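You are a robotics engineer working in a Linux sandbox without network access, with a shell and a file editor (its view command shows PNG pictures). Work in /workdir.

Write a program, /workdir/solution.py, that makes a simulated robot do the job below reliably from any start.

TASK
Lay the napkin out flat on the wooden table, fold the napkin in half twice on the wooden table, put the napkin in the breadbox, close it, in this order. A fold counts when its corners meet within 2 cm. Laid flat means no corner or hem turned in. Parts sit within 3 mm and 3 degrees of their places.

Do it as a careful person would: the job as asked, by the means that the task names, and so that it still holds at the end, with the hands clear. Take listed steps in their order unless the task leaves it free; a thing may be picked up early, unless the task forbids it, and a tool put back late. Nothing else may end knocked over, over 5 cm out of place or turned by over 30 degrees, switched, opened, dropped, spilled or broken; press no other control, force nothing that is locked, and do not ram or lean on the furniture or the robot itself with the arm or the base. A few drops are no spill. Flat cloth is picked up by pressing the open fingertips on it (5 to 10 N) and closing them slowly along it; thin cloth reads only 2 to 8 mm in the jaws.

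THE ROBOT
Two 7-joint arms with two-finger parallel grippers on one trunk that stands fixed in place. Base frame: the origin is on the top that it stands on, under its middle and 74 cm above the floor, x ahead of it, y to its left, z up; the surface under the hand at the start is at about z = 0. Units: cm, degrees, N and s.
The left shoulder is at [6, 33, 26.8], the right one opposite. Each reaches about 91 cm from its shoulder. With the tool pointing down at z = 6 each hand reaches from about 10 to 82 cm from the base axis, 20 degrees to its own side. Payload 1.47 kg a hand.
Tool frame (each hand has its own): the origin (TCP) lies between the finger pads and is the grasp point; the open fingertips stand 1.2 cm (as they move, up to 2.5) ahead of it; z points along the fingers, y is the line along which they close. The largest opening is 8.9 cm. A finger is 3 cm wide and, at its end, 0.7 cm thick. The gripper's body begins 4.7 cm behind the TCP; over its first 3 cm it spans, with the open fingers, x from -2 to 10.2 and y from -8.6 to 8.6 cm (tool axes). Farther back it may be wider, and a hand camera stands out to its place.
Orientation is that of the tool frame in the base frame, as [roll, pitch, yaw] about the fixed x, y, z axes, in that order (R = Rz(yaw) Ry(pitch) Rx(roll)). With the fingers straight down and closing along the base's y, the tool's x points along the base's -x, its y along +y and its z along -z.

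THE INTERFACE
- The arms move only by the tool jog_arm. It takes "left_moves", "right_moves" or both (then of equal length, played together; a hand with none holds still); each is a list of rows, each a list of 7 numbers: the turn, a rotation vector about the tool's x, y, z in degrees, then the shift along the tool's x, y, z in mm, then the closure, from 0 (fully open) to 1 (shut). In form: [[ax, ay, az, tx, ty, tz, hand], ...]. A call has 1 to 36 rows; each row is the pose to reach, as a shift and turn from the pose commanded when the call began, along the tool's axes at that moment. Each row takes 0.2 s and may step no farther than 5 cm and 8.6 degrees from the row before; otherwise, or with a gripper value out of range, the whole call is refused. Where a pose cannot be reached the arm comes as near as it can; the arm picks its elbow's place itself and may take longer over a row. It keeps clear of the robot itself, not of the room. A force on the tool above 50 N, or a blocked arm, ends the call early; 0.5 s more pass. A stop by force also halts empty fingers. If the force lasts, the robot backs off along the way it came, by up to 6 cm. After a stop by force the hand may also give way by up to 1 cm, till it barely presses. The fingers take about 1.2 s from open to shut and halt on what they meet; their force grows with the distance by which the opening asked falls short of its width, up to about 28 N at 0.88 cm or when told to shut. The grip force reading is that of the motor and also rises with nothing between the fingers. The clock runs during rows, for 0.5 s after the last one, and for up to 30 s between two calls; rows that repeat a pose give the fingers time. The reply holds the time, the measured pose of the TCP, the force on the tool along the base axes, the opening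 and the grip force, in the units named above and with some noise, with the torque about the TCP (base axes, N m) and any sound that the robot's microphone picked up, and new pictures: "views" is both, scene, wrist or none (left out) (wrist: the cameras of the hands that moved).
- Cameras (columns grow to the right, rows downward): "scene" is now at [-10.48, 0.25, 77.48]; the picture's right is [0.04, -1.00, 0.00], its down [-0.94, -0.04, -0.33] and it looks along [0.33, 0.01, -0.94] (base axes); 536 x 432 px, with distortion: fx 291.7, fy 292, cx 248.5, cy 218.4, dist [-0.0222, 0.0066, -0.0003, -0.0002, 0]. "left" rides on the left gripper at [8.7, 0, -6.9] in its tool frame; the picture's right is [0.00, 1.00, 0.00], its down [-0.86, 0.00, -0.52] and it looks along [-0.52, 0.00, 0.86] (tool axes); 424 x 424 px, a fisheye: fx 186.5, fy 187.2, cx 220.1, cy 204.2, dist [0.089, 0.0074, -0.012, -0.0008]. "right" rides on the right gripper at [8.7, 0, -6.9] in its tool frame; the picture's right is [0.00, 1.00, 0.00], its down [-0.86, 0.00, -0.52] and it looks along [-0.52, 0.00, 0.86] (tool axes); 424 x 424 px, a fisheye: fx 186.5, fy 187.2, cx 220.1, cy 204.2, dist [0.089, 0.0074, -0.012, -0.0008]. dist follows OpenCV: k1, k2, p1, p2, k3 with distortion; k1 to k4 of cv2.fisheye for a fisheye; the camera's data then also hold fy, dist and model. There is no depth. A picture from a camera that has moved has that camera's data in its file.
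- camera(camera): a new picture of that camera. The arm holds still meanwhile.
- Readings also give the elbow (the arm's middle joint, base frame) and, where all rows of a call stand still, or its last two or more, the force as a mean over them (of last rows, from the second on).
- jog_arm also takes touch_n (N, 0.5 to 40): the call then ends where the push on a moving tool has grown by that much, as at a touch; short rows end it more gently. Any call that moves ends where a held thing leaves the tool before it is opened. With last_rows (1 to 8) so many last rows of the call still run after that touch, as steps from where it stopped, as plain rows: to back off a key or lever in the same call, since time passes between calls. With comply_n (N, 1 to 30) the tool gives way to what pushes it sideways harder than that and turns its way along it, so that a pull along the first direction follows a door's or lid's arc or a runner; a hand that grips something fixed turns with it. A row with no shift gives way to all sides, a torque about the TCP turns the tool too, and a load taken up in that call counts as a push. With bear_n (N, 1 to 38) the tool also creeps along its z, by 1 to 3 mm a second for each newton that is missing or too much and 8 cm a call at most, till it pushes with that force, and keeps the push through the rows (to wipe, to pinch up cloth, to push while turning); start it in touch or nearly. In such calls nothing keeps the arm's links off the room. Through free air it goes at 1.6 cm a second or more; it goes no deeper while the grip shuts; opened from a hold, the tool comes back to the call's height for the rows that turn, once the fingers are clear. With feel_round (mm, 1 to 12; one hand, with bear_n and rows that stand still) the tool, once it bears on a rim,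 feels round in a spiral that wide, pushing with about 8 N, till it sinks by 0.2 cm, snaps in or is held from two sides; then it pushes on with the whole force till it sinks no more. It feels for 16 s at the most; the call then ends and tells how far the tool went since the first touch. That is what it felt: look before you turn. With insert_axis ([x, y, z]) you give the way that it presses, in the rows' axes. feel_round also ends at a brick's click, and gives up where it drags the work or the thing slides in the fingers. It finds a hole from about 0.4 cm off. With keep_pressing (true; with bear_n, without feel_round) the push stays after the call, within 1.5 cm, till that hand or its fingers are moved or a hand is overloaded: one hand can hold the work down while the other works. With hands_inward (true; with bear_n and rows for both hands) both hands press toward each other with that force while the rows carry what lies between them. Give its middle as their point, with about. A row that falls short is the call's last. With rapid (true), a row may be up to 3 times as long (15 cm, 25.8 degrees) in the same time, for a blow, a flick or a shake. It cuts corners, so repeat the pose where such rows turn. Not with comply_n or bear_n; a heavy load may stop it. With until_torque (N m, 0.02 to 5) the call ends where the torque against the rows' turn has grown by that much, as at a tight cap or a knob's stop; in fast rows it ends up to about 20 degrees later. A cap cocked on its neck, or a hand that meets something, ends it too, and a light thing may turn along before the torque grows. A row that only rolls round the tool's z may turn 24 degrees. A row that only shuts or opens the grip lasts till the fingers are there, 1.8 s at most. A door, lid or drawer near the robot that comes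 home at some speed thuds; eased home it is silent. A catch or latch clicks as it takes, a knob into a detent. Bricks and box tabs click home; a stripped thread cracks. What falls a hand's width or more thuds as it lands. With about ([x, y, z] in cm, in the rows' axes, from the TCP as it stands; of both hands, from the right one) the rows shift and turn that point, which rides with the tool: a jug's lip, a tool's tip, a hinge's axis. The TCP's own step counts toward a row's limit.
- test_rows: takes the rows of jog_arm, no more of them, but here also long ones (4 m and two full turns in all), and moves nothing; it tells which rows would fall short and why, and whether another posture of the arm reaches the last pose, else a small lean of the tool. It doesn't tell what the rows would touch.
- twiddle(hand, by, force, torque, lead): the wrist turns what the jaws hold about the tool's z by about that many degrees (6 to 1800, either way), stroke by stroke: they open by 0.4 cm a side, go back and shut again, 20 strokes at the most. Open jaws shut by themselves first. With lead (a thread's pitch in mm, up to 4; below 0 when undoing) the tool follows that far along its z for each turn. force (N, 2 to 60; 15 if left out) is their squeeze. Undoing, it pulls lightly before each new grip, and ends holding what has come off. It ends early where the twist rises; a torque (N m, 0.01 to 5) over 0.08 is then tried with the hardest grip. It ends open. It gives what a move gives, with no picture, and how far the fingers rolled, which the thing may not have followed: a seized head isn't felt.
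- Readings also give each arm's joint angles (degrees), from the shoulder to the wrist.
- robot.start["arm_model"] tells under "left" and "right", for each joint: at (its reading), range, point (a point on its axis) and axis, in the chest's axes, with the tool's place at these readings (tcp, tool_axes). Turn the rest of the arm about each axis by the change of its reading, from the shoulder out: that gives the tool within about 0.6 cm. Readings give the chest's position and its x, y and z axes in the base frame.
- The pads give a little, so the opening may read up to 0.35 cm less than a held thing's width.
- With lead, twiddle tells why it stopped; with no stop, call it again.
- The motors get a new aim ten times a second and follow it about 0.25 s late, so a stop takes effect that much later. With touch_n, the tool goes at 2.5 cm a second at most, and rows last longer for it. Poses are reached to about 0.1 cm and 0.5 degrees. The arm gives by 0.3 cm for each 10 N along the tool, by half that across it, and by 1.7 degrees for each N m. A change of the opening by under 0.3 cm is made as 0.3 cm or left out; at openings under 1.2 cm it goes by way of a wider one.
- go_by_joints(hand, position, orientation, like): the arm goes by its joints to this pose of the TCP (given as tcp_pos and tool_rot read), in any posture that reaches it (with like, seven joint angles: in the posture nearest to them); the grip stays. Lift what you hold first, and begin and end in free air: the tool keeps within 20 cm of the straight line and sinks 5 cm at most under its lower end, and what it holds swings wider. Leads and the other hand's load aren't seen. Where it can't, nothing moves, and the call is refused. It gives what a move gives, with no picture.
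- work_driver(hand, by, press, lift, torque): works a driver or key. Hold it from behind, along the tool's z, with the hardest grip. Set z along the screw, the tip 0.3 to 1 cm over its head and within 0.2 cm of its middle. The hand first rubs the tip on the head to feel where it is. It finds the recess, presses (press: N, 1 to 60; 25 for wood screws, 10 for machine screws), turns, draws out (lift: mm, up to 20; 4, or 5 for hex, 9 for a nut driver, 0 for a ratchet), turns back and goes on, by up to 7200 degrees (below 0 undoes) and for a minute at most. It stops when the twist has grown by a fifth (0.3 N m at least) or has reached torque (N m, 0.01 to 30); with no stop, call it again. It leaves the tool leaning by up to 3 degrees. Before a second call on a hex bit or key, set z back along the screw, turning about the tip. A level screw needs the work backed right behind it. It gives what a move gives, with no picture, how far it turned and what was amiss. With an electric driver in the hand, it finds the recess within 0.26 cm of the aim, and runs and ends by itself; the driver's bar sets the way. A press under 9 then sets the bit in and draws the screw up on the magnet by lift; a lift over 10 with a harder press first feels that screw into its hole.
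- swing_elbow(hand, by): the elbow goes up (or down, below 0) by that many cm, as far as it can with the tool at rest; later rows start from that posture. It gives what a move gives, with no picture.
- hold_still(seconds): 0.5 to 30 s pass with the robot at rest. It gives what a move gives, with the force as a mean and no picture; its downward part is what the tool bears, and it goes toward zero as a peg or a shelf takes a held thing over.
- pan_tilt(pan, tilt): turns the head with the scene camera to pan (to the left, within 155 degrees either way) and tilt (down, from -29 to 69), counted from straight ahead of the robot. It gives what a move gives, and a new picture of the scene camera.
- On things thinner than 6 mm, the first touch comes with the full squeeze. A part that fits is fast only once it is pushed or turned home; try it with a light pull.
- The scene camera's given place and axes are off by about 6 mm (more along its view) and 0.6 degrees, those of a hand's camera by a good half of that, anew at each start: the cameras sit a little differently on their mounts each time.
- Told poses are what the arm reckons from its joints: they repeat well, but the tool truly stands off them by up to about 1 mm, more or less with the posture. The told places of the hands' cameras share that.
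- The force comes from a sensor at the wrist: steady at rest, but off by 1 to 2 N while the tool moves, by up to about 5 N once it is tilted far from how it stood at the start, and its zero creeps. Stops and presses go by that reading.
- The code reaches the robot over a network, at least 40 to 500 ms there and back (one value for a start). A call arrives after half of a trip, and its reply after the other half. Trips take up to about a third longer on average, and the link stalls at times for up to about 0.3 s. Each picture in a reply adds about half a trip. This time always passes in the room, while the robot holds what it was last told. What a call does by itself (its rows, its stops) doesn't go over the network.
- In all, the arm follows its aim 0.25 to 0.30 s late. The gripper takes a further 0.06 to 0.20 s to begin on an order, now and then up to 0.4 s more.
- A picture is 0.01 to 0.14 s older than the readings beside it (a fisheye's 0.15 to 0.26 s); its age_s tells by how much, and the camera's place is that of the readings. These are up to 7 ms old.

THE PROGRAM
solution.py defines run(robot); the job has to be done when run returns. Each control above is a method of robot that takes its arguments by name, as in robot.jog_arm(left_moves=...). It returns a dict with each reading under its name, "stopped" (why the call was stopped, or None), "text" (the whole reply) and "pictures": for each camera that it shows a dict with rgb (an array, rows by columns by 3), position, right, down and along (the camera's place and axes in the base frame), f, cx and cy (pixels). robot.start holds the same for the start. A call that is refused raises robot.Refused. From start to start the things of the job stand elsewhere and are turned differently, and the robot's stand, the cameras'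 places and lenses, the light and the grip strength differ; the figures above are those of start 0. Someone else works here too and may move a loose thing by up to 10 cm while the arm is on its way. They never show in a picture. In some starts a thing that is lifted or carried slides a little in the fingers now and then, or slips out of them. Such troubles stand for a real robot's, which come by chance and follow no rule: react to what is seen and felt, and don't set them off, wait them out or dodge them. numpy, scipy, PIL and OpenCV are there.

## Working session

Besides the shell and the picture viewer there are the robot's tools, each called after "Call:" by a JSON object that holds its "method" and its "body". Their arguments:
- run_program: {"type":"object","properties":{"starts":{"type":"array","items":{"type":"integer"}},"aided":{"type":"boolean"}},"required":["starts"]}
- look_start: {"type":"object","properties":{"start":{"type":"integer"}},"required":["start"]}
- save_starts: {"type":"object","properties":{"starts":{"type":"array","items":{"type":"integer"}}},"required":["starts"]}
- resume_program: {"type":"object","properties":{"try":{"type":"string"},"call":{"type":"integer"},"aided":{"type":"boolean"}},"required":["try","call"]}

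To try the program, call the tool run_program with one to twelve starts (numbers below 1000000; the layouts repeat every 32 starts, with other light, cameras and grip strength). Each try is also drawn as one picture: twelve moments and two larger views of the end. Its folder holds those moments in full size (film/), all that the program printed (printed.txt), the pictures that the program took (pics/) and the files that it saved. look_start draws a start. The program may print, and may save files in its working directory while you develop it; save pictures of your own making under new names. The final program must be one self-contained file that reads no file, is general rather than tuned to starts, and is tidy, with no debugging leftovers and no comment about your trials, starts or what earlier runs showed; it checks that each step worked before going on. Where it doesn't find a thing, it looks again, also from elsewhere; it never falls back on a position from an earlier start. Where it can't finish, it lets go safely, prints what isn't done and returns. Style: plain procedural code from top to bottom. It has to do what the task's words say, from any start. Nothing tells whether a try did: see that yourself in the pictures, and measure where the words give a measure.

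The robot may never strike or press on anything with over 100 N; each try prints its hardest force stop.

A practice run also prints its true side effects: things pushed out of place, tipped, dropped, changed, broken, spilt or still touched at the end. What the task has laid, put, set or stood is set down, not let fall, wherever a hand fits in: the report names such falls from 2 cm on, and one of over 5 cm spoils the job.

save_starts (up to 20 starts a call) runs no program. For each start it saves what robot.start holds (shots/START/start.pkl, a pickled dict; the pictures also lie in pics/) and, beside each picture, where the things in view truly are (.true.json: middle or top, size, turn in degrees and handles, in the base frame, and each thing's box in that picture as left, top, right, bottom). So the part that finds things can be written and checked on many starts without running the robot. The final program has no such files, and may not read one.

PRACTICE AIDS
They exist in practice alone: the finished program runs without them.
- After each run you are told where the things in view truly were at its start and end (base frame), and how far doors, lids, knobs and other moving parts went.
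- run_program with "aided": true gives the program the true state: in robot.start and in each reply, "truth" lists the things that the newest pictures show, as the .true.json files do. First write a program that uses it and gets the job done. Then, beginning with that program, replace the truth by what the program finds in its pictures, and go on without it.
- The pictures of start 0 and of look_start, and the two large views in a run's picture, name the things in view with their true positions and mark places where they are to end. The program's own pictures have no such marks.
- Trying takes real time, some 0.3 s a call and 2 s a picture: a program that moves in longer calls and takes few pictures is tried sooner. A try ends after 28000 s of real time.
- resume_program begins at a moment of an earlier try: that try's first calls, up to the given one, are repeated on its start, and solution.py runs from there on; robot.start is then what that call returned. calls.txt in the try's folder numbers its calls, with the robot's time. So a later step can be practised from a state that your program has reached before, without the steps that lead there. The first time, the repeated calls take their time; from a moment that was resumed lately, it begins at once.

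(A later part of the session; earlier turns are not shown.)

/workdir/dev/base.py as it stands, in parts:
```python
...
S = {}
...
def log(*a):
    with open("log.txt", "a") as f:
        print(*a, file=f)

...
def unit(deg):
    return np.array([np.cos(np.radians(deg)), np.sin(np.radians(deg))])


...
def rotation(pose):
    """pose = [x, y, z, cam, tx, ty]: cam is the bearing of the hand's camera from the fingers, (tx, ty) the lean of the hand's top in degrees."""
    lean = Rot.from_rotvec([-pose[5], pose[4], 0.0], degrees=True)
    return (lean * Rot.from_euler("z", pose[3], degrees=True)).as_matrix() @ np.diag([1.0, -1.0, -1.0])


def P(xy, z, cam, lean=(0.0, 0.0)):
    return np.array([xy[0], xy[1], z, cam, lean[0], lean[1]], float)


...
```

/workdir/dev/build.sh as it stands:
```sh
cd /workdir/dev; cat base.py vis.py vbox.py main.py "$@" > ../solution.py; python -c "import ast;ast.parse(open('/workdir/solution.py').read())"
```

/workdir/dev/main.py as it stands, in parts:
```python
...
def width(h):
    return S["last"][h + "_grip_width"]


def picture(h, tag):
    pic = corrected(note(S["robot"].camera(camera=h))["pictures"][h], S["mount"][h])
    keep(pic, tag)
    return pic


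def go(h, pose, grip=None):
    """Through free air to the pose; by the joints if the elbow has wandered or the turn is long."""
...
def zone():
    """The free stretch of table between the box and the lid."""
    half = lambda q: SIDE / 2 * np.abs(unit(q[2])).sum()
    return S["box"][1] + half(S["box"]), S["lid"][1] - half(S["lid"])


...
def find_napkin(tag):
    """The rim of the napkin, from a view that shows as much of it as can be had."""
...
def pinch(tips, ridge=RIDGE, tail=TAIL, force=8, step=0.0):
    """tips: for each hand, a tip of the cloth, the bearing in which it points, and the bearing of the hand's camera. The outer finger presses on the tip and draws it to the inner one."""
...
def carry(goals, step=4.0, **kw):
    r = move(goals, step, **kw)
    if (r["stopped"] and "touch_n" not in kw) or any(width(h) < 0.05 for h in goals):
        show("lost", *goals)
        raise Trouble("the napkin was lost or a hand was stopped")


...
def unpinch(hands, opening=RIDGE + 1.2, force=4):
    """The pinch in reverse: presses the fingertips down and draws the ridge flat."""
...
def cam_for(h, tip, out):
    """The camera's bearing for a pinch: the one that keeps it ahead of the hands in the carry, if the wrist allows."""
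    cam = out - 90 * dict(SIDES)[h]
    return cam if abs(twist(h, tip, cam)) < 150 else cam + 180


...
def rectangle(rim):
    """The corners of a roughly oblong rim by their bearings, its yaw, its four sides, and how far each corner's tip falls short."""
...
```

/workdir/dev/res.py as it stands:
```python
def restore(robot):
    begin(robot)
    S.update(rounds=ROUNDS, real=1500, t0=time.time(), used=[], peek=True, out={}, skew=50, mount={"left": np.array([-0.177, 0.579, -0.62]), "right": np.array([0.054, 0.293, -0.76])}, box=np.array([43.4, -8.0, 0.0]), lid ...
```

```bash
cd /workdir/dev; sed -n 420,720p main.py
```

```text
    ends = tips(sv, 35)
    best = (0, None, 0, 0)
    for a in ends:
        for b in ends:
            i, j = a["i"], b["i"]
            run = np.arange(i, i + (j - i) % n) % n
            length, chord = 0.2 * len(run), np.linalg.norm(o[j] - o[i])
            if not 23 < chord < 35.5 or length > min(chord / 0.86, 38):
                continue
            share = sv["hem"][run[10:-10]].mean()
            score, grips = share - 0.04 * abs(chord - 33), []
            for t, way in ((a, 1), (b, -1)):
                along = angle(o[(t["i"] + 40 * way) % n] - o[(t["i"] + 8 * way) % n])
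                diagonal = along + 180 + way * 45
                tip = corner_near(o, t["at"] + 0.5 * unit(diagonal), diagonal)
                short = 2.0 if tip is None else (tip - t["at"]) @ unit(diagonal)
                square = abs(short - 0.5) < 0.6 and t["bend"] < 105
                score += min(t["runs"][way > 0], 8) / 60 - 0.1 * np.clip(short - 0.8, 0, 1.5)
                grips.append((tip, along + 180 + way * (90 - S["skew"])) if square else (t["at"] - 0.3 * unit(t["out"]), t["out"]))
            log("   hem?", o[i].round(1), o[j].round(1), round(chord, 1), round(share, 2), round(score, 2))
            for pair, side, turn in assign(*grips):
                merit = score - 0.0007 * turn - 0.1 * (side == S.get("side"))
                if share > 0.6 and merit > best[0]:
                    best = (merit, pair, side, chord)
    return best


def long_way(sv):
    """The two ends of a napkin that lies drawn out along its diagonal, one of them a little way along a hem, so that the two flaps between them are unlike."""
    o, n = sv["rim"], len(sv["rim"])
    far = np.linalg.norm(o[::3, None] - o[::3], axis=2)
    if far.max() < 36:
        return None
    ends = [3 * i for i in np.unravel_index(far.argmax(), far.shape)]
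    options = []
    for i, j in (ends, ends[::-1]):
        for way in (1, -1):
            run = min((hem_from(sv, j, way) - j) * way % n, 45)
            k = (j + way * run) % n
            axis = angle(o[k] - o[i])
            out = axis if run < 25 else axis + wrap(sv["heading"][(k - 8 * way) % n] - 90 - axis) * 0.7
            for pair, _, _ in assign((o[i] + 0.3 * unit(axis), axis + 180), (o[k] - 0.3 * unit(out), out)):
                options.append((run + 15 * (np.linalg.norm(o[j] - S["used"][-1]) > 15), pair))
    return max(options, key=lambda t: t[0])[1] if options else None


def best_tip(sv):
    """The place to hang the napkin from, a free corner if there is one, and its bearing."""
    o = sv["rim"]
    centre = o.mean(0)
    options = [(t["at"], t["out"], min(t["bend"], 90) / 10 + np.minimum(t["runs"], 7).sum()) for t in tips(sv, 40)]
    options += [(o[i], sv["heading"][i] - 90, -10) for i in range(0, len(o), 10)]
    options += [(p + unit(out) * BITE, out, -30) for p in (centre + o[::20]) / 2 for out in (0, 90)]
    merit = lambda t: t[2] + 0.5 * np.linalg.norm(t[0] - centre) + (1.5 if centre[0] < 24 else 0) * (t[0][0] - centre[0]) - 2 * max(0, 22 - np.linalg.norm(t[0] - BITE * unit(t[1]) - BASE["left"])) - 12 * sum(np.linalg.norm(t[0] - q) < 8 for q in S["used"])
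    options = [t for t in options if can_pinch("left", t[0], t[1])]
    if not options:
        raise Trouble("no part of the napkin can be reached")
    return max(options, key=merit)[:2]


def press_out(r, curled):
    """Strokes pleated corners of the open napkin flat."""
    picks = {"right": next((c for c in (-135, -45) if c in curled), None), "left": next((c for c in (45, 135) if c in curled), None)}
    outs = {h: c + r["yaw"] for h, c in picks.items() if c is not None}
    spots = {h: r["corners"][picks[h]] - unit(outs[h]) * (r["short"][picks[h]] + 3.6) for h in outs}
    reach_down({h: (spots[h], cam_for(h, spots[h], outs[h])) for h in outs}, 0.4)
    stroke(outs)


def take(pair):
    pinch({h: (*grip, cam_for(h, *grip)) for h, grip in pair.items()}); peek("p", ["left"])


def lay_flat():
    """Works the napkin open until it lies flat, and gives its rectangle."""
    last, before = None, 0
    while S["rounds"] > 0 and time.time() - S["t0"] < S["real"]:
        S["rounds"] -= 1
        try:
            if zone()[1] < middle()[1] + 20 and (last or zone()[1] - zone()[0] < 46):
                push_lid_aside()
            sv = find_napkin("u%02d" % (ROUNDS - S["rounds"]))
            r = rectangle(sv["rim"])
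            curled = [out for out, short in r["short"].items() if short > 1.15]
            if lies_open(r) and lies_well(r) and not curled and r["dent"] < 1.2:
                return r
            merit, hem, side, chord = best_hem(sv)
            ends = long_way(sv) if last == "drape" else None
            if lies_open(r) and lies_well(r) and curled and last != "press":
                log("-> press", curled)
                last = "press"
                press_out(r, curled)
            elif hem and r["area"] > 340 and (last or r["area"] > 450) and merit > (0.62 if ends else 0.5) and (last != "spread" or r["area"] > min(before + 40, 950)):
                log("-> spread", round(merit, 2), side, hem)
                last, before, S["side"] = "spread", r["area"], side
                take(hem)
                spread(side, dict.fromkeys(HANDS, S["skew"]), (chord < 32) * (CLOTH - 2 * BITE * unit(S["skew"])[1]))
            elif ends:
                log("-> long way", ends)
                last, S["side"] = "long", 0
                take(ends)
                spread(-1, dict.fromkeys(HANDS, 90), min(span()[2] + 5, 38))
            else:
                tip, out = best_tip(sv)
                log("-> drape", tip.round(1), round(out))
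                last = "drape"
                drape(tip, out)
        except Trouble as e:
            log("   TROUBLE:", e)
            before = 0
            try:
                recover()
            except Trouble:
                let_go(HANDS)
    raise Trouble("the napkin would not lie flat")


def folded(tag, xy, z):
    return rectangle(outline(cloth_mask(look(tag, xy, z))))


def over_middle(r, cams, insets, ridge):
    """Presses the open fingers astride the middles of the left and right sides."""
    ends = {h: (r["corners"][45 * s] + r["corners"][135 * s]) / 2 for h, s in SIDES}
    line = angle(ends["left"] - ends["right"])
    spots = {h: ends[h] - unit(line) * s * insets[h] for h, s in SIDES}
    log("   spots", spots, round(line, 1))
    reach_down({h: (spots[h], line + cams[h]) for h in HANDS}, ridge)
    press(HANDS, 8, ridge / 2 + 0.35)


def close_on(ridge, rows=10, force=8):
    widths = list(np.linspace(ridge, 0, rows + 1)[1:]) + [0] * max(1, 7 - rows)
    play({h: [S[h]] * len(widths) for h in HANDS}, grips={h: [closure(w) for w in widths] for h in HANDS}, bear_n=force)
    show("ridge", *HANDS)


def take_middle(r, cams, insets, ridge):
    over_middle(r, cams, insets, ridge)
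    close_on(ridge)
    if any(width(h) < 0.1 for h in HANDS):
        raise Trouble("a pinch came up empty")


def held_line(pull=0.1):
    """Gives a function for the two hands' poses as they carry a line between them: its middle, height and bearing, and the hands' lean."""
    (_, line, gap), cams = span(), {h: S[h][3] for h in HANDS}
    return lambda xy, z, to, lean=(0, 0), pull=pull: {h: q + np.r_[0, 0, 0, 0, lean] for h, q in abreast(np.asarray(xy, float), z, to, gap + pull, {h: cams[h] + to - line for h in HANDS}).items()}


def leave(way):
    """Lets go of a crease and draws the hands off it this way."""
    let_go(HANDS, 2.0)
    move({h: [off(S[h], 2.5 * unit(way), 1.2), off(S[h], 4 * unit(way), 8) * [1, 1, 1, 1, 0.5, 0.5]] for h in HANDS}, 2)


def fold_once(r):
    """Lifts the napkin by its middle line and trails it down with the halves together, the crease to the right."""
    take_middle(r, {"left": 0, "right": 0}, {"left": 1.6, "right": 1.6}, 5.2); peek("Ap")
    (mid, line, _), stage = span(), held_line()
    x, y = S["edge"] - 18, zone()[0] + 8
    carry(together(stage(mid, 19, line), stage([x, y + 21], 20, line / 2), stage([x, y + 23], 20, 0), stage([x, y + 23], 20, 0)), 2.5)
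    show("hang", *HANDS); peek("Ah", ["left"])
    carry(together(*[stage([x, y + s], z, 0, (0, -lean)) for s, z, lean in ((22, 17.3, 0), (19.5, 15.8, 0), (15, 14.6, 2), (10, 10.8, 8), (5, 6.3, 13), (0, 3.7, 16))]), 2)
    show("down", *HANDS); peek("Ad", ["left"])
    leave(-90)
    return folded("Aend", [x - 2, y + 8], 24)


def fold_again(r):
    """Lifts the strip by its middle and draws it in over the table's far edge, which combs the four layers together."""
    take_middle(r, {"left": 0, "right": 180}, {"left": 2.0, "right": 1.3}, S.get("ridge2", 7.0)); peek("Bp")
    (mid, line, _), stage = span(), held_line()
    x, y = S["edge"], zone()[0] + 14
    carry(together(stage(mid, 19, line), stage([x + 3, y], 20, 90), stage([x + 3, y], 20, 90)), 2.5)
    show("hang", *HANDS); peek("Bh", ["left"])
    carry(together(*[stage([x + s, y], z, 90, (-lean, 0)) for s, z, lean in ((3, 9, 0), (-1, 6.5, 0), (-8, 4.6, 12), (-20, 3.9, 22))]), 2)
    show("down", *HANDS); peek("Bd", ["left"])
    leave(180)
    return folded("Bend", [x - 16, y], 18)


def stow(r):
    """Takes the folded napkin by the middle of its last fold and draws it into the box over the far rim."""
    h, box, ahead = "right", S["box"][:2], unit(S["box"][2])
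    tip, out = (r["corners"][135] + r["corners"][-135]) / 2, 180 + r["yaw"]
    move({"left": P([40, zone()[0] + 40], 22, 0)})
    pinch({h: (tip, out, out + 90)}, 4.4, -0.6, step=0.4); peek("Cp", [h])
    q, cam = S[h], S["box"][2] - 90
    carry({h: [off(q, [1, 0], 5), off(q, [7, 0], 14), off(q, [10, -3], 20), air(h, box + 14.5 * ahead, 23, cam)]}, 2.5); peek("Ch", [h])
    carry({h: [air(h, box + s * ahead, z, cam) for s, z in ((14.5, 19), (12, 15), (6, 11.5), (-1, 7.5), (-6, 4.4), (-6, 4.4))]}, 2)
    show("down", h); peek("Cd", [h])
    let_go([h], 3.5)
    move({h: shifted(h, dz=12)}, 2.5)
    go(h, P([36, box[1] - 24], 24, -45), 0)
    go("left", P(box - [4, 0], 19, 0), 0)
    pic = picture("left", "stowed"); nap(); lid_truth()
    return rectangle(outline(cloth_mask(top_view(pic, 1.0))))


def measure(name, z):
    """The top of the box or lid as fit_square gives it, seen from straight above."""
    for _ in range(3):
        spot = S[name][:2] - [4, 0]
        go("left", P(spot, z + 14, 0), 0)
        pic = picture("left", name)
        score, place = find_square(top_view(pic, 0), z, S[name])
        fit = fit_square(pic, place[:2], place[2], z) if score > 0.25 else None
        log("   measure", name, round(score, 2), place.round(1), None if fit is None else fit.round(2)); lid_truth()
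        if score > 0.25:
            S[name] = place if fit is None else fit[:3]
        if fit is not None and np.linalg.norm(fit[:2] - [4, 0] - spot) < 2.5:
            return fit
    raise Trouble(f"the {name} can't be made out")


def take_lid():
    """Grips the lid's knob, and gives the height of the lid's underside."""
    fit = measure("lid", S.get("lid z", PLATE))
    pose = P(fit[:2] - KNOB * np.radians(fit[4:]) / 2, fit[3] + KNOB - 0.2, fit[2])
    move({"left": at(pose, pose[2] + 4.5)}, grips={"left": closure(6.5)})
    if move({"left": pose}, 1.0, touch_n=5)["stopped"]:
        raise Trouble("the hand met something over the lid")
    play({"left": [S["left"]] * 2}, grips={"left": 1})
    show("knob", "left")
    if not 2.6 < width("left") < 3.7:
        raise Trouble("the knob was missed")
    return fit[3] - PLATE


def push_lid_aside():
    """Slides the lid to the left, to make room for the napkin."""
    rise()
    park_right()
    take_lid()
    shift = np.array([0, middle()[1] + 22 - zone()[1]])
    move({"left": off(S["left"], shift)}, 2.5)
    let_go(["left"], 6.5)
    S["lid"][:2] += shift
    rise()


def close_box():
    box = measure("box", RIM)
    take_lid()
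    h, low = "left", S["left"][2]
    above = P(box[:2], low + RIM + 0.8, box[2])
    beside = off(at(above, low + 0.8), [0, SIDE + 2.5])
    carry({h: [at(S[h], low + 0.8), beside, at(beside, above[2]), above, above]}, 3)
    for _ in range(3):
        fit = fit_square(picture(h, "held"), S[h][:2], S[h][3], S[h][2] - low + PLATE)
        log("   held", None if fit is None else fit.round(2), S[h].round(2)); lid_truth()
        if fit is None:
            break
        miss = box[:3] - fit[:3]
        if np.linalg.norm(miss[:2]) < 0.06 and abs(miss[2]) < 0.4:
            break
        goal = S[h] + [miss[0], miss[1], 0, miss[2], 0, 0]
        carry({h: [goal, goal]})
    move({h: at(S[h], low + RIM - 1.2)}, 0.3, touch_n=3)
    show("touch", h); picture(h, "touch"); lid_truth()
    q = S[h]
    play({h: [q + [0.2 * unit(a)[0], 0.2 * unit(a)[1], 0, 0.6 * unit(2 * a)[1], 0, 0] for a in range(0, 720, 45)] + [q]}, bear_n=4)
    show("wiggled", h); picture(h, "touch"); lid_truth()
    let_go([h], 6.5)
    move({h: shifted(h, dz=6)})
    S["lid"] = box[:3].copy()
    lid = measure("lid", RIM + 0.6)
    log("   seat", (lid - box).round(2))


ROUNDS = 12


def pairs():
    k = np.array(S["truth"]["napkin"]["own_corners"])
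    return np.sort(np.linalg.norm(k[:, None] - k, axis=2)[np.triu_indices(4, 1)])


def run(robot):
    begin(robot)
    k = int(abs(robot.start["left_tcp_pos"][0] * 100 + robot.start["right_tcp_pos"][1] * 100))
    S.update(rounds=ROUNDS, real=1500, t0=time.time(), used=[], peek=True, out={}, skew=(45, 62)[k % 2], mode2=k // 2 % 2)
    log("variant", S["skew"], S["mode2"])
    if not survey_table():
        print("not found")
        return
    while S["rounds"] > 0 and time.time() - S["t0"] < S["real"]:
        try:
            r = fold_once(lay_flat())
            if pairs()[1] > 3:
                continue
            r = fold_again(r)
            if pairs()[5] < 6:
                stow(r)
            return
        except Trouble as e:
            log("   TROUBLE:", e)
            recover()
            look("last")
```

```bash
cd /workdir/dev; cat r11.py; echo ------------; cat r12.py; echo -----; cat res.py; cat vis.py
```

```text
def state(tag, h="left"):
    picture(h, tag)
    k = np.array(S["truth"]["napkin"]["own_corners"])
    log("  ==", tag, "call", S["n"], "gap %.2f" % span()[2], "w", width("left"), width("right"), "k0", k[0], "rel0", (k[1:] - k[0]).round(1).tolist(), "d12", (k[2] - k[1]).round(1), "top", S["truth"]["napkin"]["top_z"], "max", pairs()[5].round(1))


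def gather(a, b, rows=7):
    widths = list(np.linspace(a, b, rows)[1:]) + [b]
    play({h: [S[h]] * len(widths) for h in HANDS}, grips={h: [closure(w) for w in widths] for h in HANDS}, bear_n=8)


def run(robot):
    restore(robot)
    S["peek"] = False
    try:
        x, y = S["edge"] - 18, zone()[0] + 8
        r = folded("Aend", [x - 2, y + 8], 24)
        over_middle(r, {"left": 0, "right": 180}, {"left": 1.7, "right": 1.7}, 8.6)
        gather(8.6, 6.2, 5)
        play({h: [shifted(h, dz=0.6)] for h in HANDS}, grips=dict.fromkeys(HANDS, closure(6.6)))
        play({h: [shifted(h, dz=-0.3)] * 2 for h in HANDS}, grips=dict.fromkeys(HANDS, closure(8.6)))
        play({h: [S[h]] * 5 for h in HANDS}, bear_n=8)
        gather(8.6, 0, 14)
        state("Bp")
        (mid, line, _), stage = span(), held_line(0.3)
        x, y = S["box"][0], zone()[0] + 13
        carry(together(stage(mid, 15.5, line), stage([x, y + 15], 16.5, line / 2), stage([x, y + 18], 16.5, 0), stage([x, y + 18], 16.5, 0)), 2.5)
        state("Bh")
        carry(together(*[stage([x, y + s], z, 0) for s, z in ((18, 14.8), (15.5, 13.2), (11.5, 11.8), (7.5, 8.8), (3.5, 5.2), (0, 3.3))]), 2)
        state("Bd")
        let_go(HANDS, 2.2)
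        move({h: [off(S[h], [0, -3], 0.8), off(S[h], [0, -6.5], 2.0), off(S[h], [0, -7], 7)] for h in HANDS}, 1.5)
        r = folded("Bend", [x - 4, y + 2], 18)
        ends = {"left": r["corners"][-45], "right": r["corners"][-135]}
        line = angle(ends["left"] - ends["right"])
        bite, w = 1.0, 2.4
        spots = {h: ends[h] - s * 1.7 * unit(line) + unit(line + 90) * (bite - w / 2) for h, s in SIDES}
        reach_down({h: (spots[h], line + (0 if h == "left" else 180)) for h in HANDS}, w, {h: unit(line - 90) * np.degrees(0.3 / w) for h in HANDS})
        play({h: [S[h]] * 6 for h in HANDS}, bear_n=6)
        state("Co"); show("Co", *HANDS)
        widths = [2.0, 1.6, 1.2, 0.8, 0.4, 0, 0, 0]
        play({h: [off(S[h], unit(line + 90) * (w - v) * 0.45) for v in widths] for h in HANDS}, grips={h: [closure(v) for v in widths] for h in HANDS}, bear_n=6)
        state("Cp"); picture("right", "CpR")
        (mid, line, _), stage = span(), held_line(0.2)
        box, yaw = S["box"][:2], S["box"][2]
        left = unit(yaw + 90)
        carry(together(stage(mid - 0.5 * left, 5, line), stage(box + 15 * left, 8.5, yaw), stage(box + 10 * left, 8.7, yaw)), 2)
        state("Cr")
        carry(together(*[stage(box + s * left, z, yaw, lean * left) for s, z, lean in ((4, 7, 4), (-3, 4.6, 10), (-8, 3.5, 12), (-8, 3.5, 12))]), 2)
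        state("Cd")
        let_go(HANDS, 1.8)
        move({h: shifted(h, dy=1.5, dz=12) for h in HANDS}, 2.5)
        go("right", P([36, box[1] - 24], 24, -45), 0)
        go("left", P(box - [4, 0], 19, 0), 0)
        picture("left", "Cend"); nap(); lid_truth()
    except Trouble as e:
        log("   TROUBLE:", e)
------------


def state(tag, h, i):
    picture(h, tag)
    k = np.array(S["truth"]["napkin"]["own_corners"])
    d = k[i] - (S[h][:3] + 2.5 * rotation(S[h])[:, 2])
    log("  ==", tag, "call", S["n"], "w", width(h), "out %.1f side %.1f up %.1f" % (d[:2] @ unit(S["o"]), d[:2] @ unit(S["o"] + 90), d[2]), "z", k[i][2], "sides", np.linalg.norm(k - np.roll(k, -1, 0), axis=1).round(1))


def untuck(r, c, h, i, lean, tag):
    out, depth = c + r["yaw"], r["short"][c]
    S["o"], u = out, unit(out)
    tip = r["corners"][c] - u * (2 * depth - 0.2)
    pinch({h: (tip, out, cam_for(h, tip, out))}, 3.4)
    state(tag + "p", h, i)
    q = S[h]
    def pose(s, z, t):
        return q + np.r_[u * (s - 2.5 * unit(t)[1]), z - 2.5 * (1 - unit(t)[0]), 0, -u * t]
    carry({h: [pose(-1, 3, 0), pose(-1, 2 * depth + 2.5, 0)]}, 2)
    state(tag + "u", h, i)
    carry({h: [pose(-1, 2 * depth + 2, lean)]}, 2)
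    state(tag + "l", h, i)
    carry({h: [pose(-2.5, depth + 0.8, lean)]}, 1)
    state(tag + "m", h, i)
    carry({h: [pose(-4.5, 0.8, lean)]}, 1)
    state(tag + "d", h, i)
    carry({h: [pose(-3.5, 0.6, 0), pose(0, 0.4, 0)]}, 1.5)
    state(tag + "b", h, i)
    unpinch([h])


def run(robot):
    restore(robot)
    S["peek"] = False
    try:
        r = rectangle(find_napkin("u01")["rim"])
        for k, lean in enumerate((40, 55)):
            if r["short"][-135] > 0.9:
                untuck(r, -135, "right", 3, lean, "U%d" % k)
                r = rectangle(find_napkin("u02")["rim"])
        c = r["corners"]
        for k in range(2):
            c = r["corners"]
            d1, d2 = np.linalg.norm(c[45] - c[-135]), np.linalg.norm(c[135] - c[-45])
            log("diag", d1, d2)
            ends = {"left": 45, "right": -135} if d1 < d2 else {"left": 135, "right": -45}
            outs = {h: angle(c[e] - c[ends["right" if h == "left" else "left"]]) for h, e in ends.items()}
            spots = {h: c[e] - 4.5 * unit(outs[h]) for h, e in ends.items()}
            reach_down({h: (spots[h], cam_for(h, spots[h], outs[h])) for h in HANDS}, 0.4)
            play({h: [S[h]] * 5 for h in HANDS}, bear_n=4)
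            for j in range(3):
                play({h: [off(S[h], unit(outs[h]) * t) for t in (0.2, 0.4, 0.4, 0.4)] for h in HANDS}, bear_n=4)
                picture("left", "pull"); k4 = np.array(nap()["own_corners"]); show("pull", *HANDS)
                log("   d02 d13", np.linalg.norm(k4[0] - k4[2]).round(1), np.linalg.norm(k4[1] - k4[3]).round(1), "gap", span()[2].round(2))
            move({h: shifted(h, dz=5) for h in HANDS}, 2.5)
            r = rectangle(find_napkin("u03")["rim"])
    except Trouble as e:
        log("   TROUBLE:", e)
-----


def restore(robot):
    begin(robot)
    S.update(rounds=ROUNDS, real=1500, t0=time.time(), used=[], peek=True, out={}, skew=50, mount={"left": np.array([-0.177, 0.579, -0.62]), "right": np.array([0.054, 0.293, -0.76])}, box=np.array([43.4, -8.0, 0.0]), lid=np.array([44.2, 63.2, 0.0]), edge=59.60)
RES = 0.2
X0, X1, Y0, Y1 = -24.0, 72.0, -50.0, 100.0
GX, GY = np.meshgrid(np.arange(X1, X0, -RES), np.arange(Y1, Y0, -RES), indexing="ij")


def project(pic, pts):
    d = np.asarray(pts, float) - pic["position"]
    x, y, z = d @ pic["right"], d @ pic["down"], d @ pic["along"]
    k = pic["dist"]
    if pic["model"] == "fisheye":
        r = np.hypot(x, y) + 1e-9
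        th = np.arctan2(r, z)
        s = th * (1 + k[0] * th**2 + k[1] * th**4 + k[2] * th**6 + k[3] * th**8) / r
        a, b, ok = x * s, y * s, th < 1.06
    else:
        zz = np.maximum(z, 1e-3)
        x, y = x / zz, y / zz
        r2 = np.minimum(x * x + y * y, 4.0)
        s = 1 + k[0] * r2 + k[1] * r2**2 + k[4] * r2**3
        a = x * s + 2 * k[2] * x * y + k[3] * (r2 + 2 * x * x)
        b = y * s + k[2] * (r2 + 2 * y * y) + 2 * k[3] * x * y
        ok = z > 1
    u, v = pic["f"] * a + pic["cx"], pic["fy"] * b + pic["cy"]
    h, w = pic["rgb"].shape[:2]
    return u, v, ok & (u > 1) & (u < w - 2) & (v > 1) & (v < h - 2)


def to_xy(cols_rows):
    p = np.asarray(cols_rows, float)
    return np.stack([X1 - p[..., 1] * RES, Y1 - p[..., 0] * RES], -1)


def to_px(xy):
    p = np.asarray(xy, float)
    return np.stack([(Y1 - p[..., 1]) / RES, (X1 - p[..., 0]) / RES], -1)


def sample(img, xy):
    p = to_px(xy).astype(np.float32)
    q = p.reshape(-1, 1, 2) if p.ndim != 3 else p
    return cv2.remap(img.astype(np.float32), q[..., 0], q[..., 1], cv2.INTER_LINEAR).reshape(p.shape[:-1])


def disc(cm):
    n = 2 * int(round(cm / RES)) + 1
    return cv2.getStructuringElement(cv2.MORPH_ELLIPSE, (n, n))


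def own_hand(pic):
    """Pixels of a hand camera that show its own fingers or housing."""
    g = cv2.GaussianBlur(pic["rgb"].max(2).astype(np.float32), (0, 0), 0.8)
    hide = np.zeros(g.shape, np.uint8)
    if pic["model"] == "fisheye":
        hide[215:] = g[215:] < 0.36 * np.percentile(g[40:300, 100:330], 70)
        hide = cv2.dilate(cv2.morphologyEx(hide, cv2.MORPH_OPEN, np.ones((5, 5), np.uint8)), np.ones((5, 5), np.uint8))
        hide[322:] = 1
    return hide


def top_view(pic, z=0.15):
    u, v, ok = project(pic, np.stack([GX, GY, np.full_like(GX, z)], -1))
    u, v = u.astype(np.float32), v.astype(np.float32)
    ok &= cv2.remap(own_hand(pic), u, v, cv2.INTER_NEAREST) == 0
    src = pic["rgb"].astype(np.float32)
    rgb = cv2.GaussianBlur(cv2.remap(cv2.GaussianBlur(src, (0, 0), 0.5), u, v, cv2.INTER_LINEAR), (0, 0), 0.7)
    log = np.log(rgb + 2)
    red, yellow = log[..., 0] - log[..., 1], log[..., 1] - log[..., 2]
    on = ok & (GX > -10) & (GX < 52) & (GY > -45) & (GY < 80)
    bright = on & (log[..., 1] > np.percentile(log[..., 1][on], 30))
    wood = bright & (yellow > np.percentile(yellow[bright], 80) - 0.1)
    wood &= red < np.percentile(red[wood], 30) + 0.06
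    return {"rgb": rgb, "ok": ok, "red": red - np.median(red[wood]), "yellow": yellow - np.median(yellow[wood]), "light": log[..., 1] - np.median(log[..., 1][wood]), "eye": np.array(pic["position"])}


def cloth_mask(view):
    checks = (view["ok"] & (view["red"] > 0.36) & (view["yellow"] < -0.1 + 0.15 * view["red"])).astype(np.uint8)
    checks = cv2.morphologyEx(checks, cv2.MORPH_OPEN, np.ones((2, 2), np.uint8))
    if checks.sum() < 30:
        return np.zeros_like(checks)
    near = cv2.dilate(checks, disc(3.0)) > 0
    inner = (cv2.dilate(checks, disc(1.0)) > 0) & (cv2.erode(near.astype(np.uint8), disc(3.0)) > 0) | (checks > 0)
    cloth = np.median(view["yellow"][inner])
    wood = (view["ok"] & ~near & (view["yellow"] > cloth + 0.06) & (view["red"] < 0.09)).astype(np.float32)
    level = (cloth + (cv2.GaussianBlur(view["yellow"] * wood, (0, 0), 12)) / (cv2.GaussianBlur(wood, (0, 0), 12) + 1e-3)) / 2
    mask = (view["ok"] & near & ((view["yellow"] < level) & (GX < S.get("edge", X1) - 0.4) | (checks > 0))).astype(np.uint8)
    mask = cv2.morphologyEx(cv2.morphologyEx(mask, cv2.MORPH_CLOSE, disc(0.4)), cv2.MORPH_OPEN, np.ones((3, 3), np.uint8))
    n, labels = cv2.connectedComponents(mask)
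    best = np.argmax(np.bincount(labels[checks > 0], minlength=n)[1:]) + 1
    rim = max(cv2.findContours((labels == best).astype(np.uint8), cv2.RETR_EXTERNAL, cv2.CHAIN_APPROX_NONE)[0], key=len)
    return cv2.drawContours(np.zeros_like(mask), [rim], 0, 1, -1)


def outline(mask):
    """The mask's rim as points 0.2 cm apart, counterclockwise seen from above."""
    rims = cv2.findContours(mask, cv2.RETR_EXTERNAL, cv2.CHAIN_APPROX_NONE)[0]
    if not rims:
        return np.zeros((0, 2))
    p = to_xy(max(rims, key=len)[:, 0])
    if np.sum(p[:, 0] * np.roll(p[:, 1], -1) - p[:, 1] * np.roll(p[:, 0], -1)) < 0:
        p = p[::-1]
    p = (p + np.roll(p, 1, 0) + np.roll(p, -1, 0)) / 3
    p = np.vstack([p, p[:1]])
    s = np.r_[0, np.cumsum(np.linalg.norm(np.diff(p, axis=0), axis=1))]
    t = np.arange(0, s[-1], 0.2)
    return np.stack([np.interp(t, s, p[:, 0]), np.interp(t, s, p[:, 1])], -1)


CHECK = 2.8


def weave(view, mask, centres, spread=1.5):
    """Direction (modulo 90 degrees) and strength of the check pattern round each centre."""
    off = np.stack(np.meshgrid(*[np.arange(-3.2, 3.3, 0.4)] * 2), -1).reshape(-1, 2)
    pts = centres[:, None] + off
    w = sample(cv2.erode(mask, disc(0.2)), pts) * np.exp(-(off**2).sum(1) / (2 * spread**2))
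    val = np.minimum(sample(view["red"], pts), 0.7)
    total = w.sum(1, keepdims=True) + 1e-6
    val = (val - (val * w).sum(1, keepdims=True) / total) * w / total
    turns = np.arange(0, 180, 3.0)
    amp = np.abs(val @ np.exp(2j * np.pi / CHECK * off @ unit(turns)))
    both = np.sqrt(amp[:, :30] * amp[:, 30:]) + (amp[:, :30] + amp[:, 30:]) / 2
    return turns[both.argmax(1)], both.max(1)


def survey(view, mask):
    """The rim with, for each point, its heading, its bend, and whether it runs along the weave as a hem does."""
    o = outline(mask)
    ahead, behind = np.roll(o, -6, 0) - o, o - np.roll(o, 6, 0)
    heading = np.degrees(np.arctan2(*(ahead + behind).T[::-1]))
    ahead, behind = np.roll(o, -12, 0) - np.roll(o, -2, 0), np.roll(o, 2, 0) - np.roll(o, 12, 0)
    bend = wrap(np.degrees(np.arctan2(*ahead.T[::-1]) - np.arctan2(*behind.T[::-1])))
    grain, strength = weave(view, mask, o + 1.3 * unit(heading + 90).T)
    seen = sample(cv2.erode(view["ok"].astype(np.uint8), disc(0.6)), o) > 0.5
    skew = wrap(heading - grain, 90)
    return {"rim": o, "heading": heading, "bend": bend, "skew": skew, "strength": strength, "seen": seen, "hem": seen & (np.abs(skew) < 17) & (strength > 0.06)}


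def hem_from(sv, i, way):
    """Index of the farthest rim point up to which a hem runs from the corner i."""
    n = len(sv["rim"])
    end, misses = i, 0
    for k in range(6, min(190, n // 2)):
        j = (i + way * k) % n
        if sv["hem"][j]:
            end, misses = j, max(0, misses - 1)
        else:
            misses += 1
        if misses > 11 or (k > 12 and abs(sv["bend"][j]) > 50):
            break
    return end


def tips(sv, least=50):
    """Convex points of the rim, each with the two hems that leave it."""
    b, o = sv["bend"], sv["rim"]
    found = []
    for i in np.flatnonzero((b > least) & sv["seen"]):
        if b[i] < np.roll(b, 10 - i)[:21].max():
            continue
        ends = [hem_from(sv, i, way) for way in (1, -1)]
        found.append({"i": i, "at": o[i], "bend": b[i], "ends": ends, "runs": [float(np.linalg.norm(o[j] - o[i])) for j in ends],
                      "out": angle(o[i] - (o[(i + 12) % len(o)] + o[i - 12]) / 2)})
    return found
```

```bash
cd /workdir/dev; cat > r13.py <<'EOF'


def state(tag, h, i):
    picture(h, tag)
    k = np.array(S["truth"]["napkin"]["own_corners"])
    d = k[i] - (S[h][:3] + 2.5 * rotation(S[h])[:, 2])
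    log("  ==", tag, "call", S["n"], "w", width(h), "out %.1f side %.1f up %.1f" % (d[:2] @ unit(S["o"]), d[:2] @ unit(S["o"] + 90), d[2]), "z", k[i][2], "sides", np.linalg.norm(k - np.roll(k, -1, 0), axis=1).round(1))


def untuck(r, c, h, i, lean, glide, tag):
    out, depth = c + r["yaw"], max(r["short"][c], 1.4)
    S["o"], u = out, unit(out)
    go("left", P([42, zone()[0] + 48], 24, 0))
    tip = r["corners"][c] - u * (2 * depth - 0.2)
    tail = 2 * depth + 1
    pinch({h: (tip, out, cam_for(h, tip, out))}, 3.4)
    q = S[h]
    def pose(s, z, t):
        return q + np.r_[u * (s - 2.5 * unit(t)[1]), z - 2.5 * (1 - unit(t)[0]), 0, -u * t]
    carry({h: [pose(-0.5, 3, 0), pose(0, tail + 1.5, lean)]}, 2)
    state(tag + "u", h, i)
    if glide:
        carry({h: [pose(0.5, tail - 0.3, lean), pose(0.5 - glide / 2, tail * 0.7, lean)]}, 1)
        state(tag + "m", h, i)
        carry({h: [pose(0.5 - glide, tail * 0.3, lean)]}, 1)
        state(tag + "d", h, i)
        carry({h: [pose(1.5 - glide, 0.6, lean / 2), pose(0, 0.4, 0)]}, 1.5)
    else:
        carry({h: [pose(0, tail, 0), pose(1.5, 0.4, 0)]}, 1.5)
    state(tag + "b", h, i)
    unpinch([h])


def run(robot):
    restore(robot)
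    S["peek"] = False
    try:
        r = rectangle(find_napkin("u01")["rim"])
        for k, (lean, glide) in enumerate(((0, 5), (30, 4), (45, 3), (20, 6))):
            if r["short"][-135] < 0.9:
                log("RETUCK")
                untuck(r, -135, "right", 3, 0, 0, "T%d" % k)
                r = rectangle(find_napkin("u02")["rim"])
            log("VARIANT", lean, glide)
            untuck(r, -135, "right", 3, lean, glide, "U%d" % k)
            r = rectangle(find_napkin("u03")["rim"])
    except Trouble as e:
        log("   TROUBLE:", e)
EOF
sh build.sh res.py r13.py
```

```text
(no output)
```

Call:
{"method": "resume_program", "body": {"try": "035_start8", "call": 158, "aided": true}}

```text
start 8: the program ran to its end; ended at 449 s after 82 calls; force stops 0; side effects: none; picture: runs/045_start8/film.png
truly, at the start (base frame, cm): napkin middle [15.6, 60.9, 1.7], its own corners [[13.1, 63.4, 0.1], [19.9, 69.5, 0.8], [25.3, 55.9, 0.1], [6.4, 52.1, 0.1]], 29% lying open; wooden table top [20.3, 21.0, 0.0], turned -90.0 degrees; breadbox inside top [43.3, -9.0, 0.6], turned 90.0 degrees; breadbox lid middle [44.3, 63.0, 2.1], turned 90.0 degrees; breadbox middle [43.3, -9.0, 2.5], turned 90.0 degrees
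truly, at the end (base frame, cm): napkin middle [38.2, 20.4, 0.2], its own corners [[20.9, 36.4, 0.6], [54.9, 37.3, 0.1], [55.3, 3.7, 0.4], [26.4, 8.4, 0.1]], 92% lying open; wooden table top [20.3, 21.0, 0.0], turned -90.0 degrees; breadbox inside top [43.3, -9.0, 0.6], turned 90.0 degrees; breadbox lid middle [44.3, 63.0, 2.1], turned 90.0 degrees; breadbox middle [43.3, -9.0, 2.5], turned 90.0 degrees
```

```bash
cd /workdir/runs/045_start8; cat log.txt | cut -c1-220; ls
```

```text
[u01] call=2 t=317.5 real=4
     napkin [[23.4, 39.0, 0.6], [57.3, 39.7, 0.1], [58.2, 6.0, 0.3], [26.5, 8.0, 0.1]] 0.98 0.7 apart [31.2 31.8 33.7 33.9 44.2 48. ]
   rect {45: [57.1, 40.3], 135: [23.4, 39.9], -135: [23.8, 5.7], -45: [57.6, 6.2]} yaw 1 sides [33.7 34.2 33.8 34.1] short [0.3 0.4 2.1 0.2] area 1145 dent 1.3
VARIANT 0 5
     press right -0.12 z 2.62
[pinch] call=8 t=331.0 real=45
     right [ 29.6  11.9   2.6 -44.1   0.1  -0.1] force=[-0.7, -1.1, 8.4] moment=[-0.14, 0.08, -0.01] grip_width=0.2 elbow=[18.81, -20.31, 50.5]
  == U0u call 10 w 0.2 out -1.1 side 0.2 up -4.4 z 1.9 sides [34.  33.9 27.2 26.6]
  == U0m call 12 w 0.2 out 0.9 side -0.0 up -3.6 z 0.1 sides [34.  33.7 27.4 26.3]
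  == U0d call 14 w 0.2 out 2.5 side 0.2 up -1.5 z 0.1 sides [34.  33.7 26.9 26. ]
  == U0b call 16 w 0.2 out 2.1 side 1.0 up -0.5 z 0.1 sides [33.9 33.7 28.4 28.8]
[unpinched] call=18 t=343.3 real=128
     right [ 28.   10.2   2.6 -44.    0.3  -0.3] force=[0.4, 0.8, 1.0] moment=[-0.09, 0.05, -0.01] grip_width=4.88 elbow=[17.7, -21.2, 51.49]
[u03] call=22 t=349.6 real=147
     napkin [[22.2, 37.7, 0.6], [56.1, 38.6, 0.1], [56.8, 4.9, 0.3], [27.0, 8.0, 0.1]] 0.95 1.5 apart [30.  30.1 33.7 33.9 42.2 47.7]
   rect {45: [56.1, 39.0], 135: [22.2, 38.7], -135: [23.4, 5.7], -45: [56.2, 5.0]} yaw 0 sides [33.9 33.  32.8 34. ] short [0.4 0.6 2.2 0.2] area 1120 dent 1.7
VARIANT 30 4
     press right -0.08 z 2.62
[pinch] call=28 t=362.9 real=190
     right [ 29.5  12.    2.6 -44.3  -0.2  -0.2] force=[-1.1, -0.9, 8.0] moment=[-0.06, 0.06, 0.0] grip_width=0.2 elbow=[18.81, -20.31, 50.51]
  == U1u call 30 w 0.2 out -0.5 side 0.6 up -3.6 z 3.0 sides [34.  33.8 27.1 27.2]
  == U1m call 32 w 0.2 out 0.4 side 0.9 up -3.5 z 0.3 sides [34.  33.8 26.6 27.1]
  == U1d call 34 w 0.2 out 2.3 side 0.6 up -1.6 z 0.1 sides [34.  33.8 26.8 26.8]
  == U1b call 36 w 0.2 out 2.3 side 1.0 up -0.5 z 0.1 sides [34.  33.7 28.4 28.7]
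[unpinched] call=38 t=376.2 real=249
     right [ 27.8  10.4   2.5 -44.4  -0.4  -0.4] force=[1.1, 0.6, 3.3] moment=[-0.15, 0.09, 0.01] grip_width=4.96 elbow=[17.82, -21.1, 51.4]
[u03] call=42 t=382.4 real=260
     napkin [[22.0, 37.7, 0.6], [55.7, 38.0, 0.1], [56.2, 4.4, 0.4], [26.5, 7.6, 0.1]] 0.95 1.4 apart [29.9 30.4 33.6 33.7 42.2 47.7]
   rect {45: [55.6, 38.4], 135: [22.0, 38.6], -135: [22.8, 5.5], -45: [55.6, 4.6]} yaw 0 sides [33.6 33.1 32.8 33.8] short [0.5 0.5 2.2 0.2] area 1117 dent 1.5
VARIANT 45 3
     press right 0.11 z 2.59
[pinch] call=48 t=395.6 real=290
     right [ 28.9  11.8   2.6 -44.9  -0.4  -0.1] force=[-1.3, -1.0, 8.7] moment=[-0.03, 0.09, -0.01] grip_width=0.2 elbow=[18.6, -20.5, 50.69]
  == U2u call 50 w 0.2 out -0.7 side 0.6 up -3.5 z 3.1 sides [34.  33.9 27.1 27. ]
  == U2m call 52 w 0.2 out -0.4 side 0.8 up -3.2 z 0.8 sides [33.9 33.8 26.5 26.6]
   SHORT right 1.2923891566226975 [ 31.9  14.8   3.5 -44.9  31.5  31.7] [ 31.4  14.2   4.5 -44.8  31.5  31.6] ['right hand out of reach, approached as far as the arm can: row 2 (row 2: the arm is stretched; short by 0.4 
  == U2d call 54 w 0.2 out 0.3 side 0.9 up -2.6 z 0.1 sides [33.9 33.7 26.5 26.8]
  == U2b call 56 w 0.2 out -0.6 side 0.9 up -0.4 z 0.1 sides [33.9 33.6 26.8 27.1]
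[unpinched] call=58 t=409.4 real=360
     right [ 27.4  10.2   2.6 -45.   -0.8   0.1] force=[0.2, 0.4, 0.5] moment=[-0.05, 0.04, -0.01] grip_width=4.88 elbow=[16.29, -20.61, 51.89]
[u03] call=62 t=415.5 real=376
     napkin [[21.6, 37.3, 0.6], [55.5, 37.8, 0.1], [55.9, 4.2, 0.4], [27.0, 8.9, 0.4]] 0.93 1.8 apart [28.9 29.3 33.6 33.9 40.6 47.7]
   rect {45: [55.4, 38.2], 135: [21.6, 38.2], -135: [22.6, 7.0], -45: [55.2, 4.2]} yaw 0 sides [33.8 31.3 32.7 34. ] short [0.3 0.5 2.3 0.2] area 1103 dent 1.8
VARIANT 20 6
     press right -0.39 z 2.60
[pinch] call=68 t=429.3 real=413
     right [ 28.9  13.4   2.6 -45.   -0.3  -0. ] force=[-1.1, -1.3, 8.4] moment=[-0.05, 0.11, -0.01] grip_width=0.24 elbow=[17.9, -18.99, 50.19]
  == U3u call 70 w 0.24 out -0.6 side 2.0 up -3.7 z 3.1 sides [34.1 33.9 25.7 26. ]
  == U3m call 72 w 0.24 out -0.3 side 1.9 up -3.7 z 0.4 sides [34.1 33.9 25.  24.8]
  == U3d call 74 w 0.24 out 2.0 side 2.1 up -1.8 z 0.1 sides [34.1 33.8 24.6 24.7]
  == U3b call 76 w 0.24 out 1.5 side 1.9 up -0.5 z 0.1 sides [34.  33.6 27.1 26.7]
[unpinched] call=78 t=442.5 real=485
     right [ 27.3  11.8   2.5 -45.2  -0.1  -0.1] force=[0.9, 0.9, 2.9] moment=[0.0, 0.04, -0.01] grip_width=4.88 elbow=[16.8, -19.71, 51.21]
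[u03] call=82 t=448.7 real=496
     napkin [[20.9, 36.4, 0.6], [54.9, 37.3, 0.1], [55.3, 3.7, 0.4], [26.4, 8.4, 0.1]] 0.92 1.9 apart [28.5 29.3 33.6 34.  40.6 47.5]
   rect {45: [54.8, 37.6], 135: [21.0, 37.4], -135: [22.4, 6.1], -45: [54.7, 3.9]} yaw 0 sides [33.8 31.4 32.4 33.8] short [0.4 0.6 2.5 0.2] area 1089 dent 1.7
calls.txt
film
film.png
k002_u01.pkl
k010_U0u.pkl
k012_U0m.pkl
k014_U0d.pkl
k016_U0b.pkl
k022_u03.pkl
k030_U1u.pkl
k032_U1m.pkl
k034_U1d.pkl
k036_U1b.pkl
k042_u03.pkl
k050_U2u.pkl
k052_U2m.pkl
k054_U2d.pkl
k056_U2b.pkl
k062_u03.pkl
k070_U3u.pkl
k072_U3m.pkl
k074_U3d.pkl
k076_U3b.pkl
k082_u03.pkl
log.txt
pics
printed.txt
solution.py
```

```bash
cd /workdir; cat dev/raw.py; cat dev/corner.py; R=runs/045_start8; python dev/raw.py /tmp/a.png 4 110,150,330,330 2 $R/k010_U0u.pkl $R/k012_U0m.pkl $R/k014_U0d.pkl $R/k016_U0b.pkl $R/k030_U1u.pkl $R/k032_U1m.pkl $R/k034_U1d.pkl $R/k036_U1b.pkl; python dev/corner.py /tmp/b.png 4 $R/k002_u01.pkl:3 $R/k022_u03.pkl:3 $R/k042_u03.pkl:3 $R/k082_u03.pkl:3
```

```text
exec(open('/workdir/dev/tools.py').read())
import sys
# raw.py out cols crop(x0,y0,x1,y1) scale files...
out,cols,crop,scale=sys.argv[1],int(sys.argv[2]),[int(a) for a in sys.argv[3].split(',')],float(sys.argv[4])
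ims=[]
for f in sys.argv[5:]:
    d=pickle.load(open(f,'rb')); im=d['pic']['rgb'][crop[1]:crop[3],crop[0]:crop[2]]
    im=cv2.resize(im,None,fx=scale,fy=scale,interpolation=cv2.INTER_CUBIC)
    t=(d['truth'] or {}).get('napkin')
    if t:
        u,v,ok=project(d['pic'],t['own_corners'])
        for a,b in zip(u,v): cv2.circle(im,(int((a-crop[0])*scale),int((b-crop[1])*scale)),4,(0,0,255),1)
    cv2.putText(im,f.split('/')[-2].split('_')[-1]+' '+f.split('/')[-1][:-4],(3,14),0,0.5,(0,255,255),1); ims.append(im)
save(out,grid(ims,cols))
exec(open('/workdir/dev/tools.py').read())
import sys
# corner.py out cols file:idx ...
ims=[]
for a in sys.argv[3:]:
    f,i=a.split(':'); d=pickle.load(open(f,'rb')); k=np.array(d['truth']['napkin']['own_corners'])
    u,v,ok=project(d['pic'],k[int(i)][None]); r=40; sc=4
    M=np.array([[sc,0,sc*(r-u[0])],[0,sc,sc*(r-v[0])]],float)
    im=cv2.warpAffine(d['pic']['rgb'],M,(2*r*sc,2*r*sc),flags=cv2.INTER_CUBIC)
    cv2.circle(im,(r*sc,r*sc),4,(0,0,255),1)
    cv2.putText(im,f.split('/')[-2].split('_')[-1]+' '+f.split('/')[-1][:-4]+' c'+i+' z%.1f'%k[int(i)][2],(3,14),0,0.5,(0,255,255),1); ims.append(im)
save(sys.argv[1],grid(ims,int(sys.argv[2])))
```

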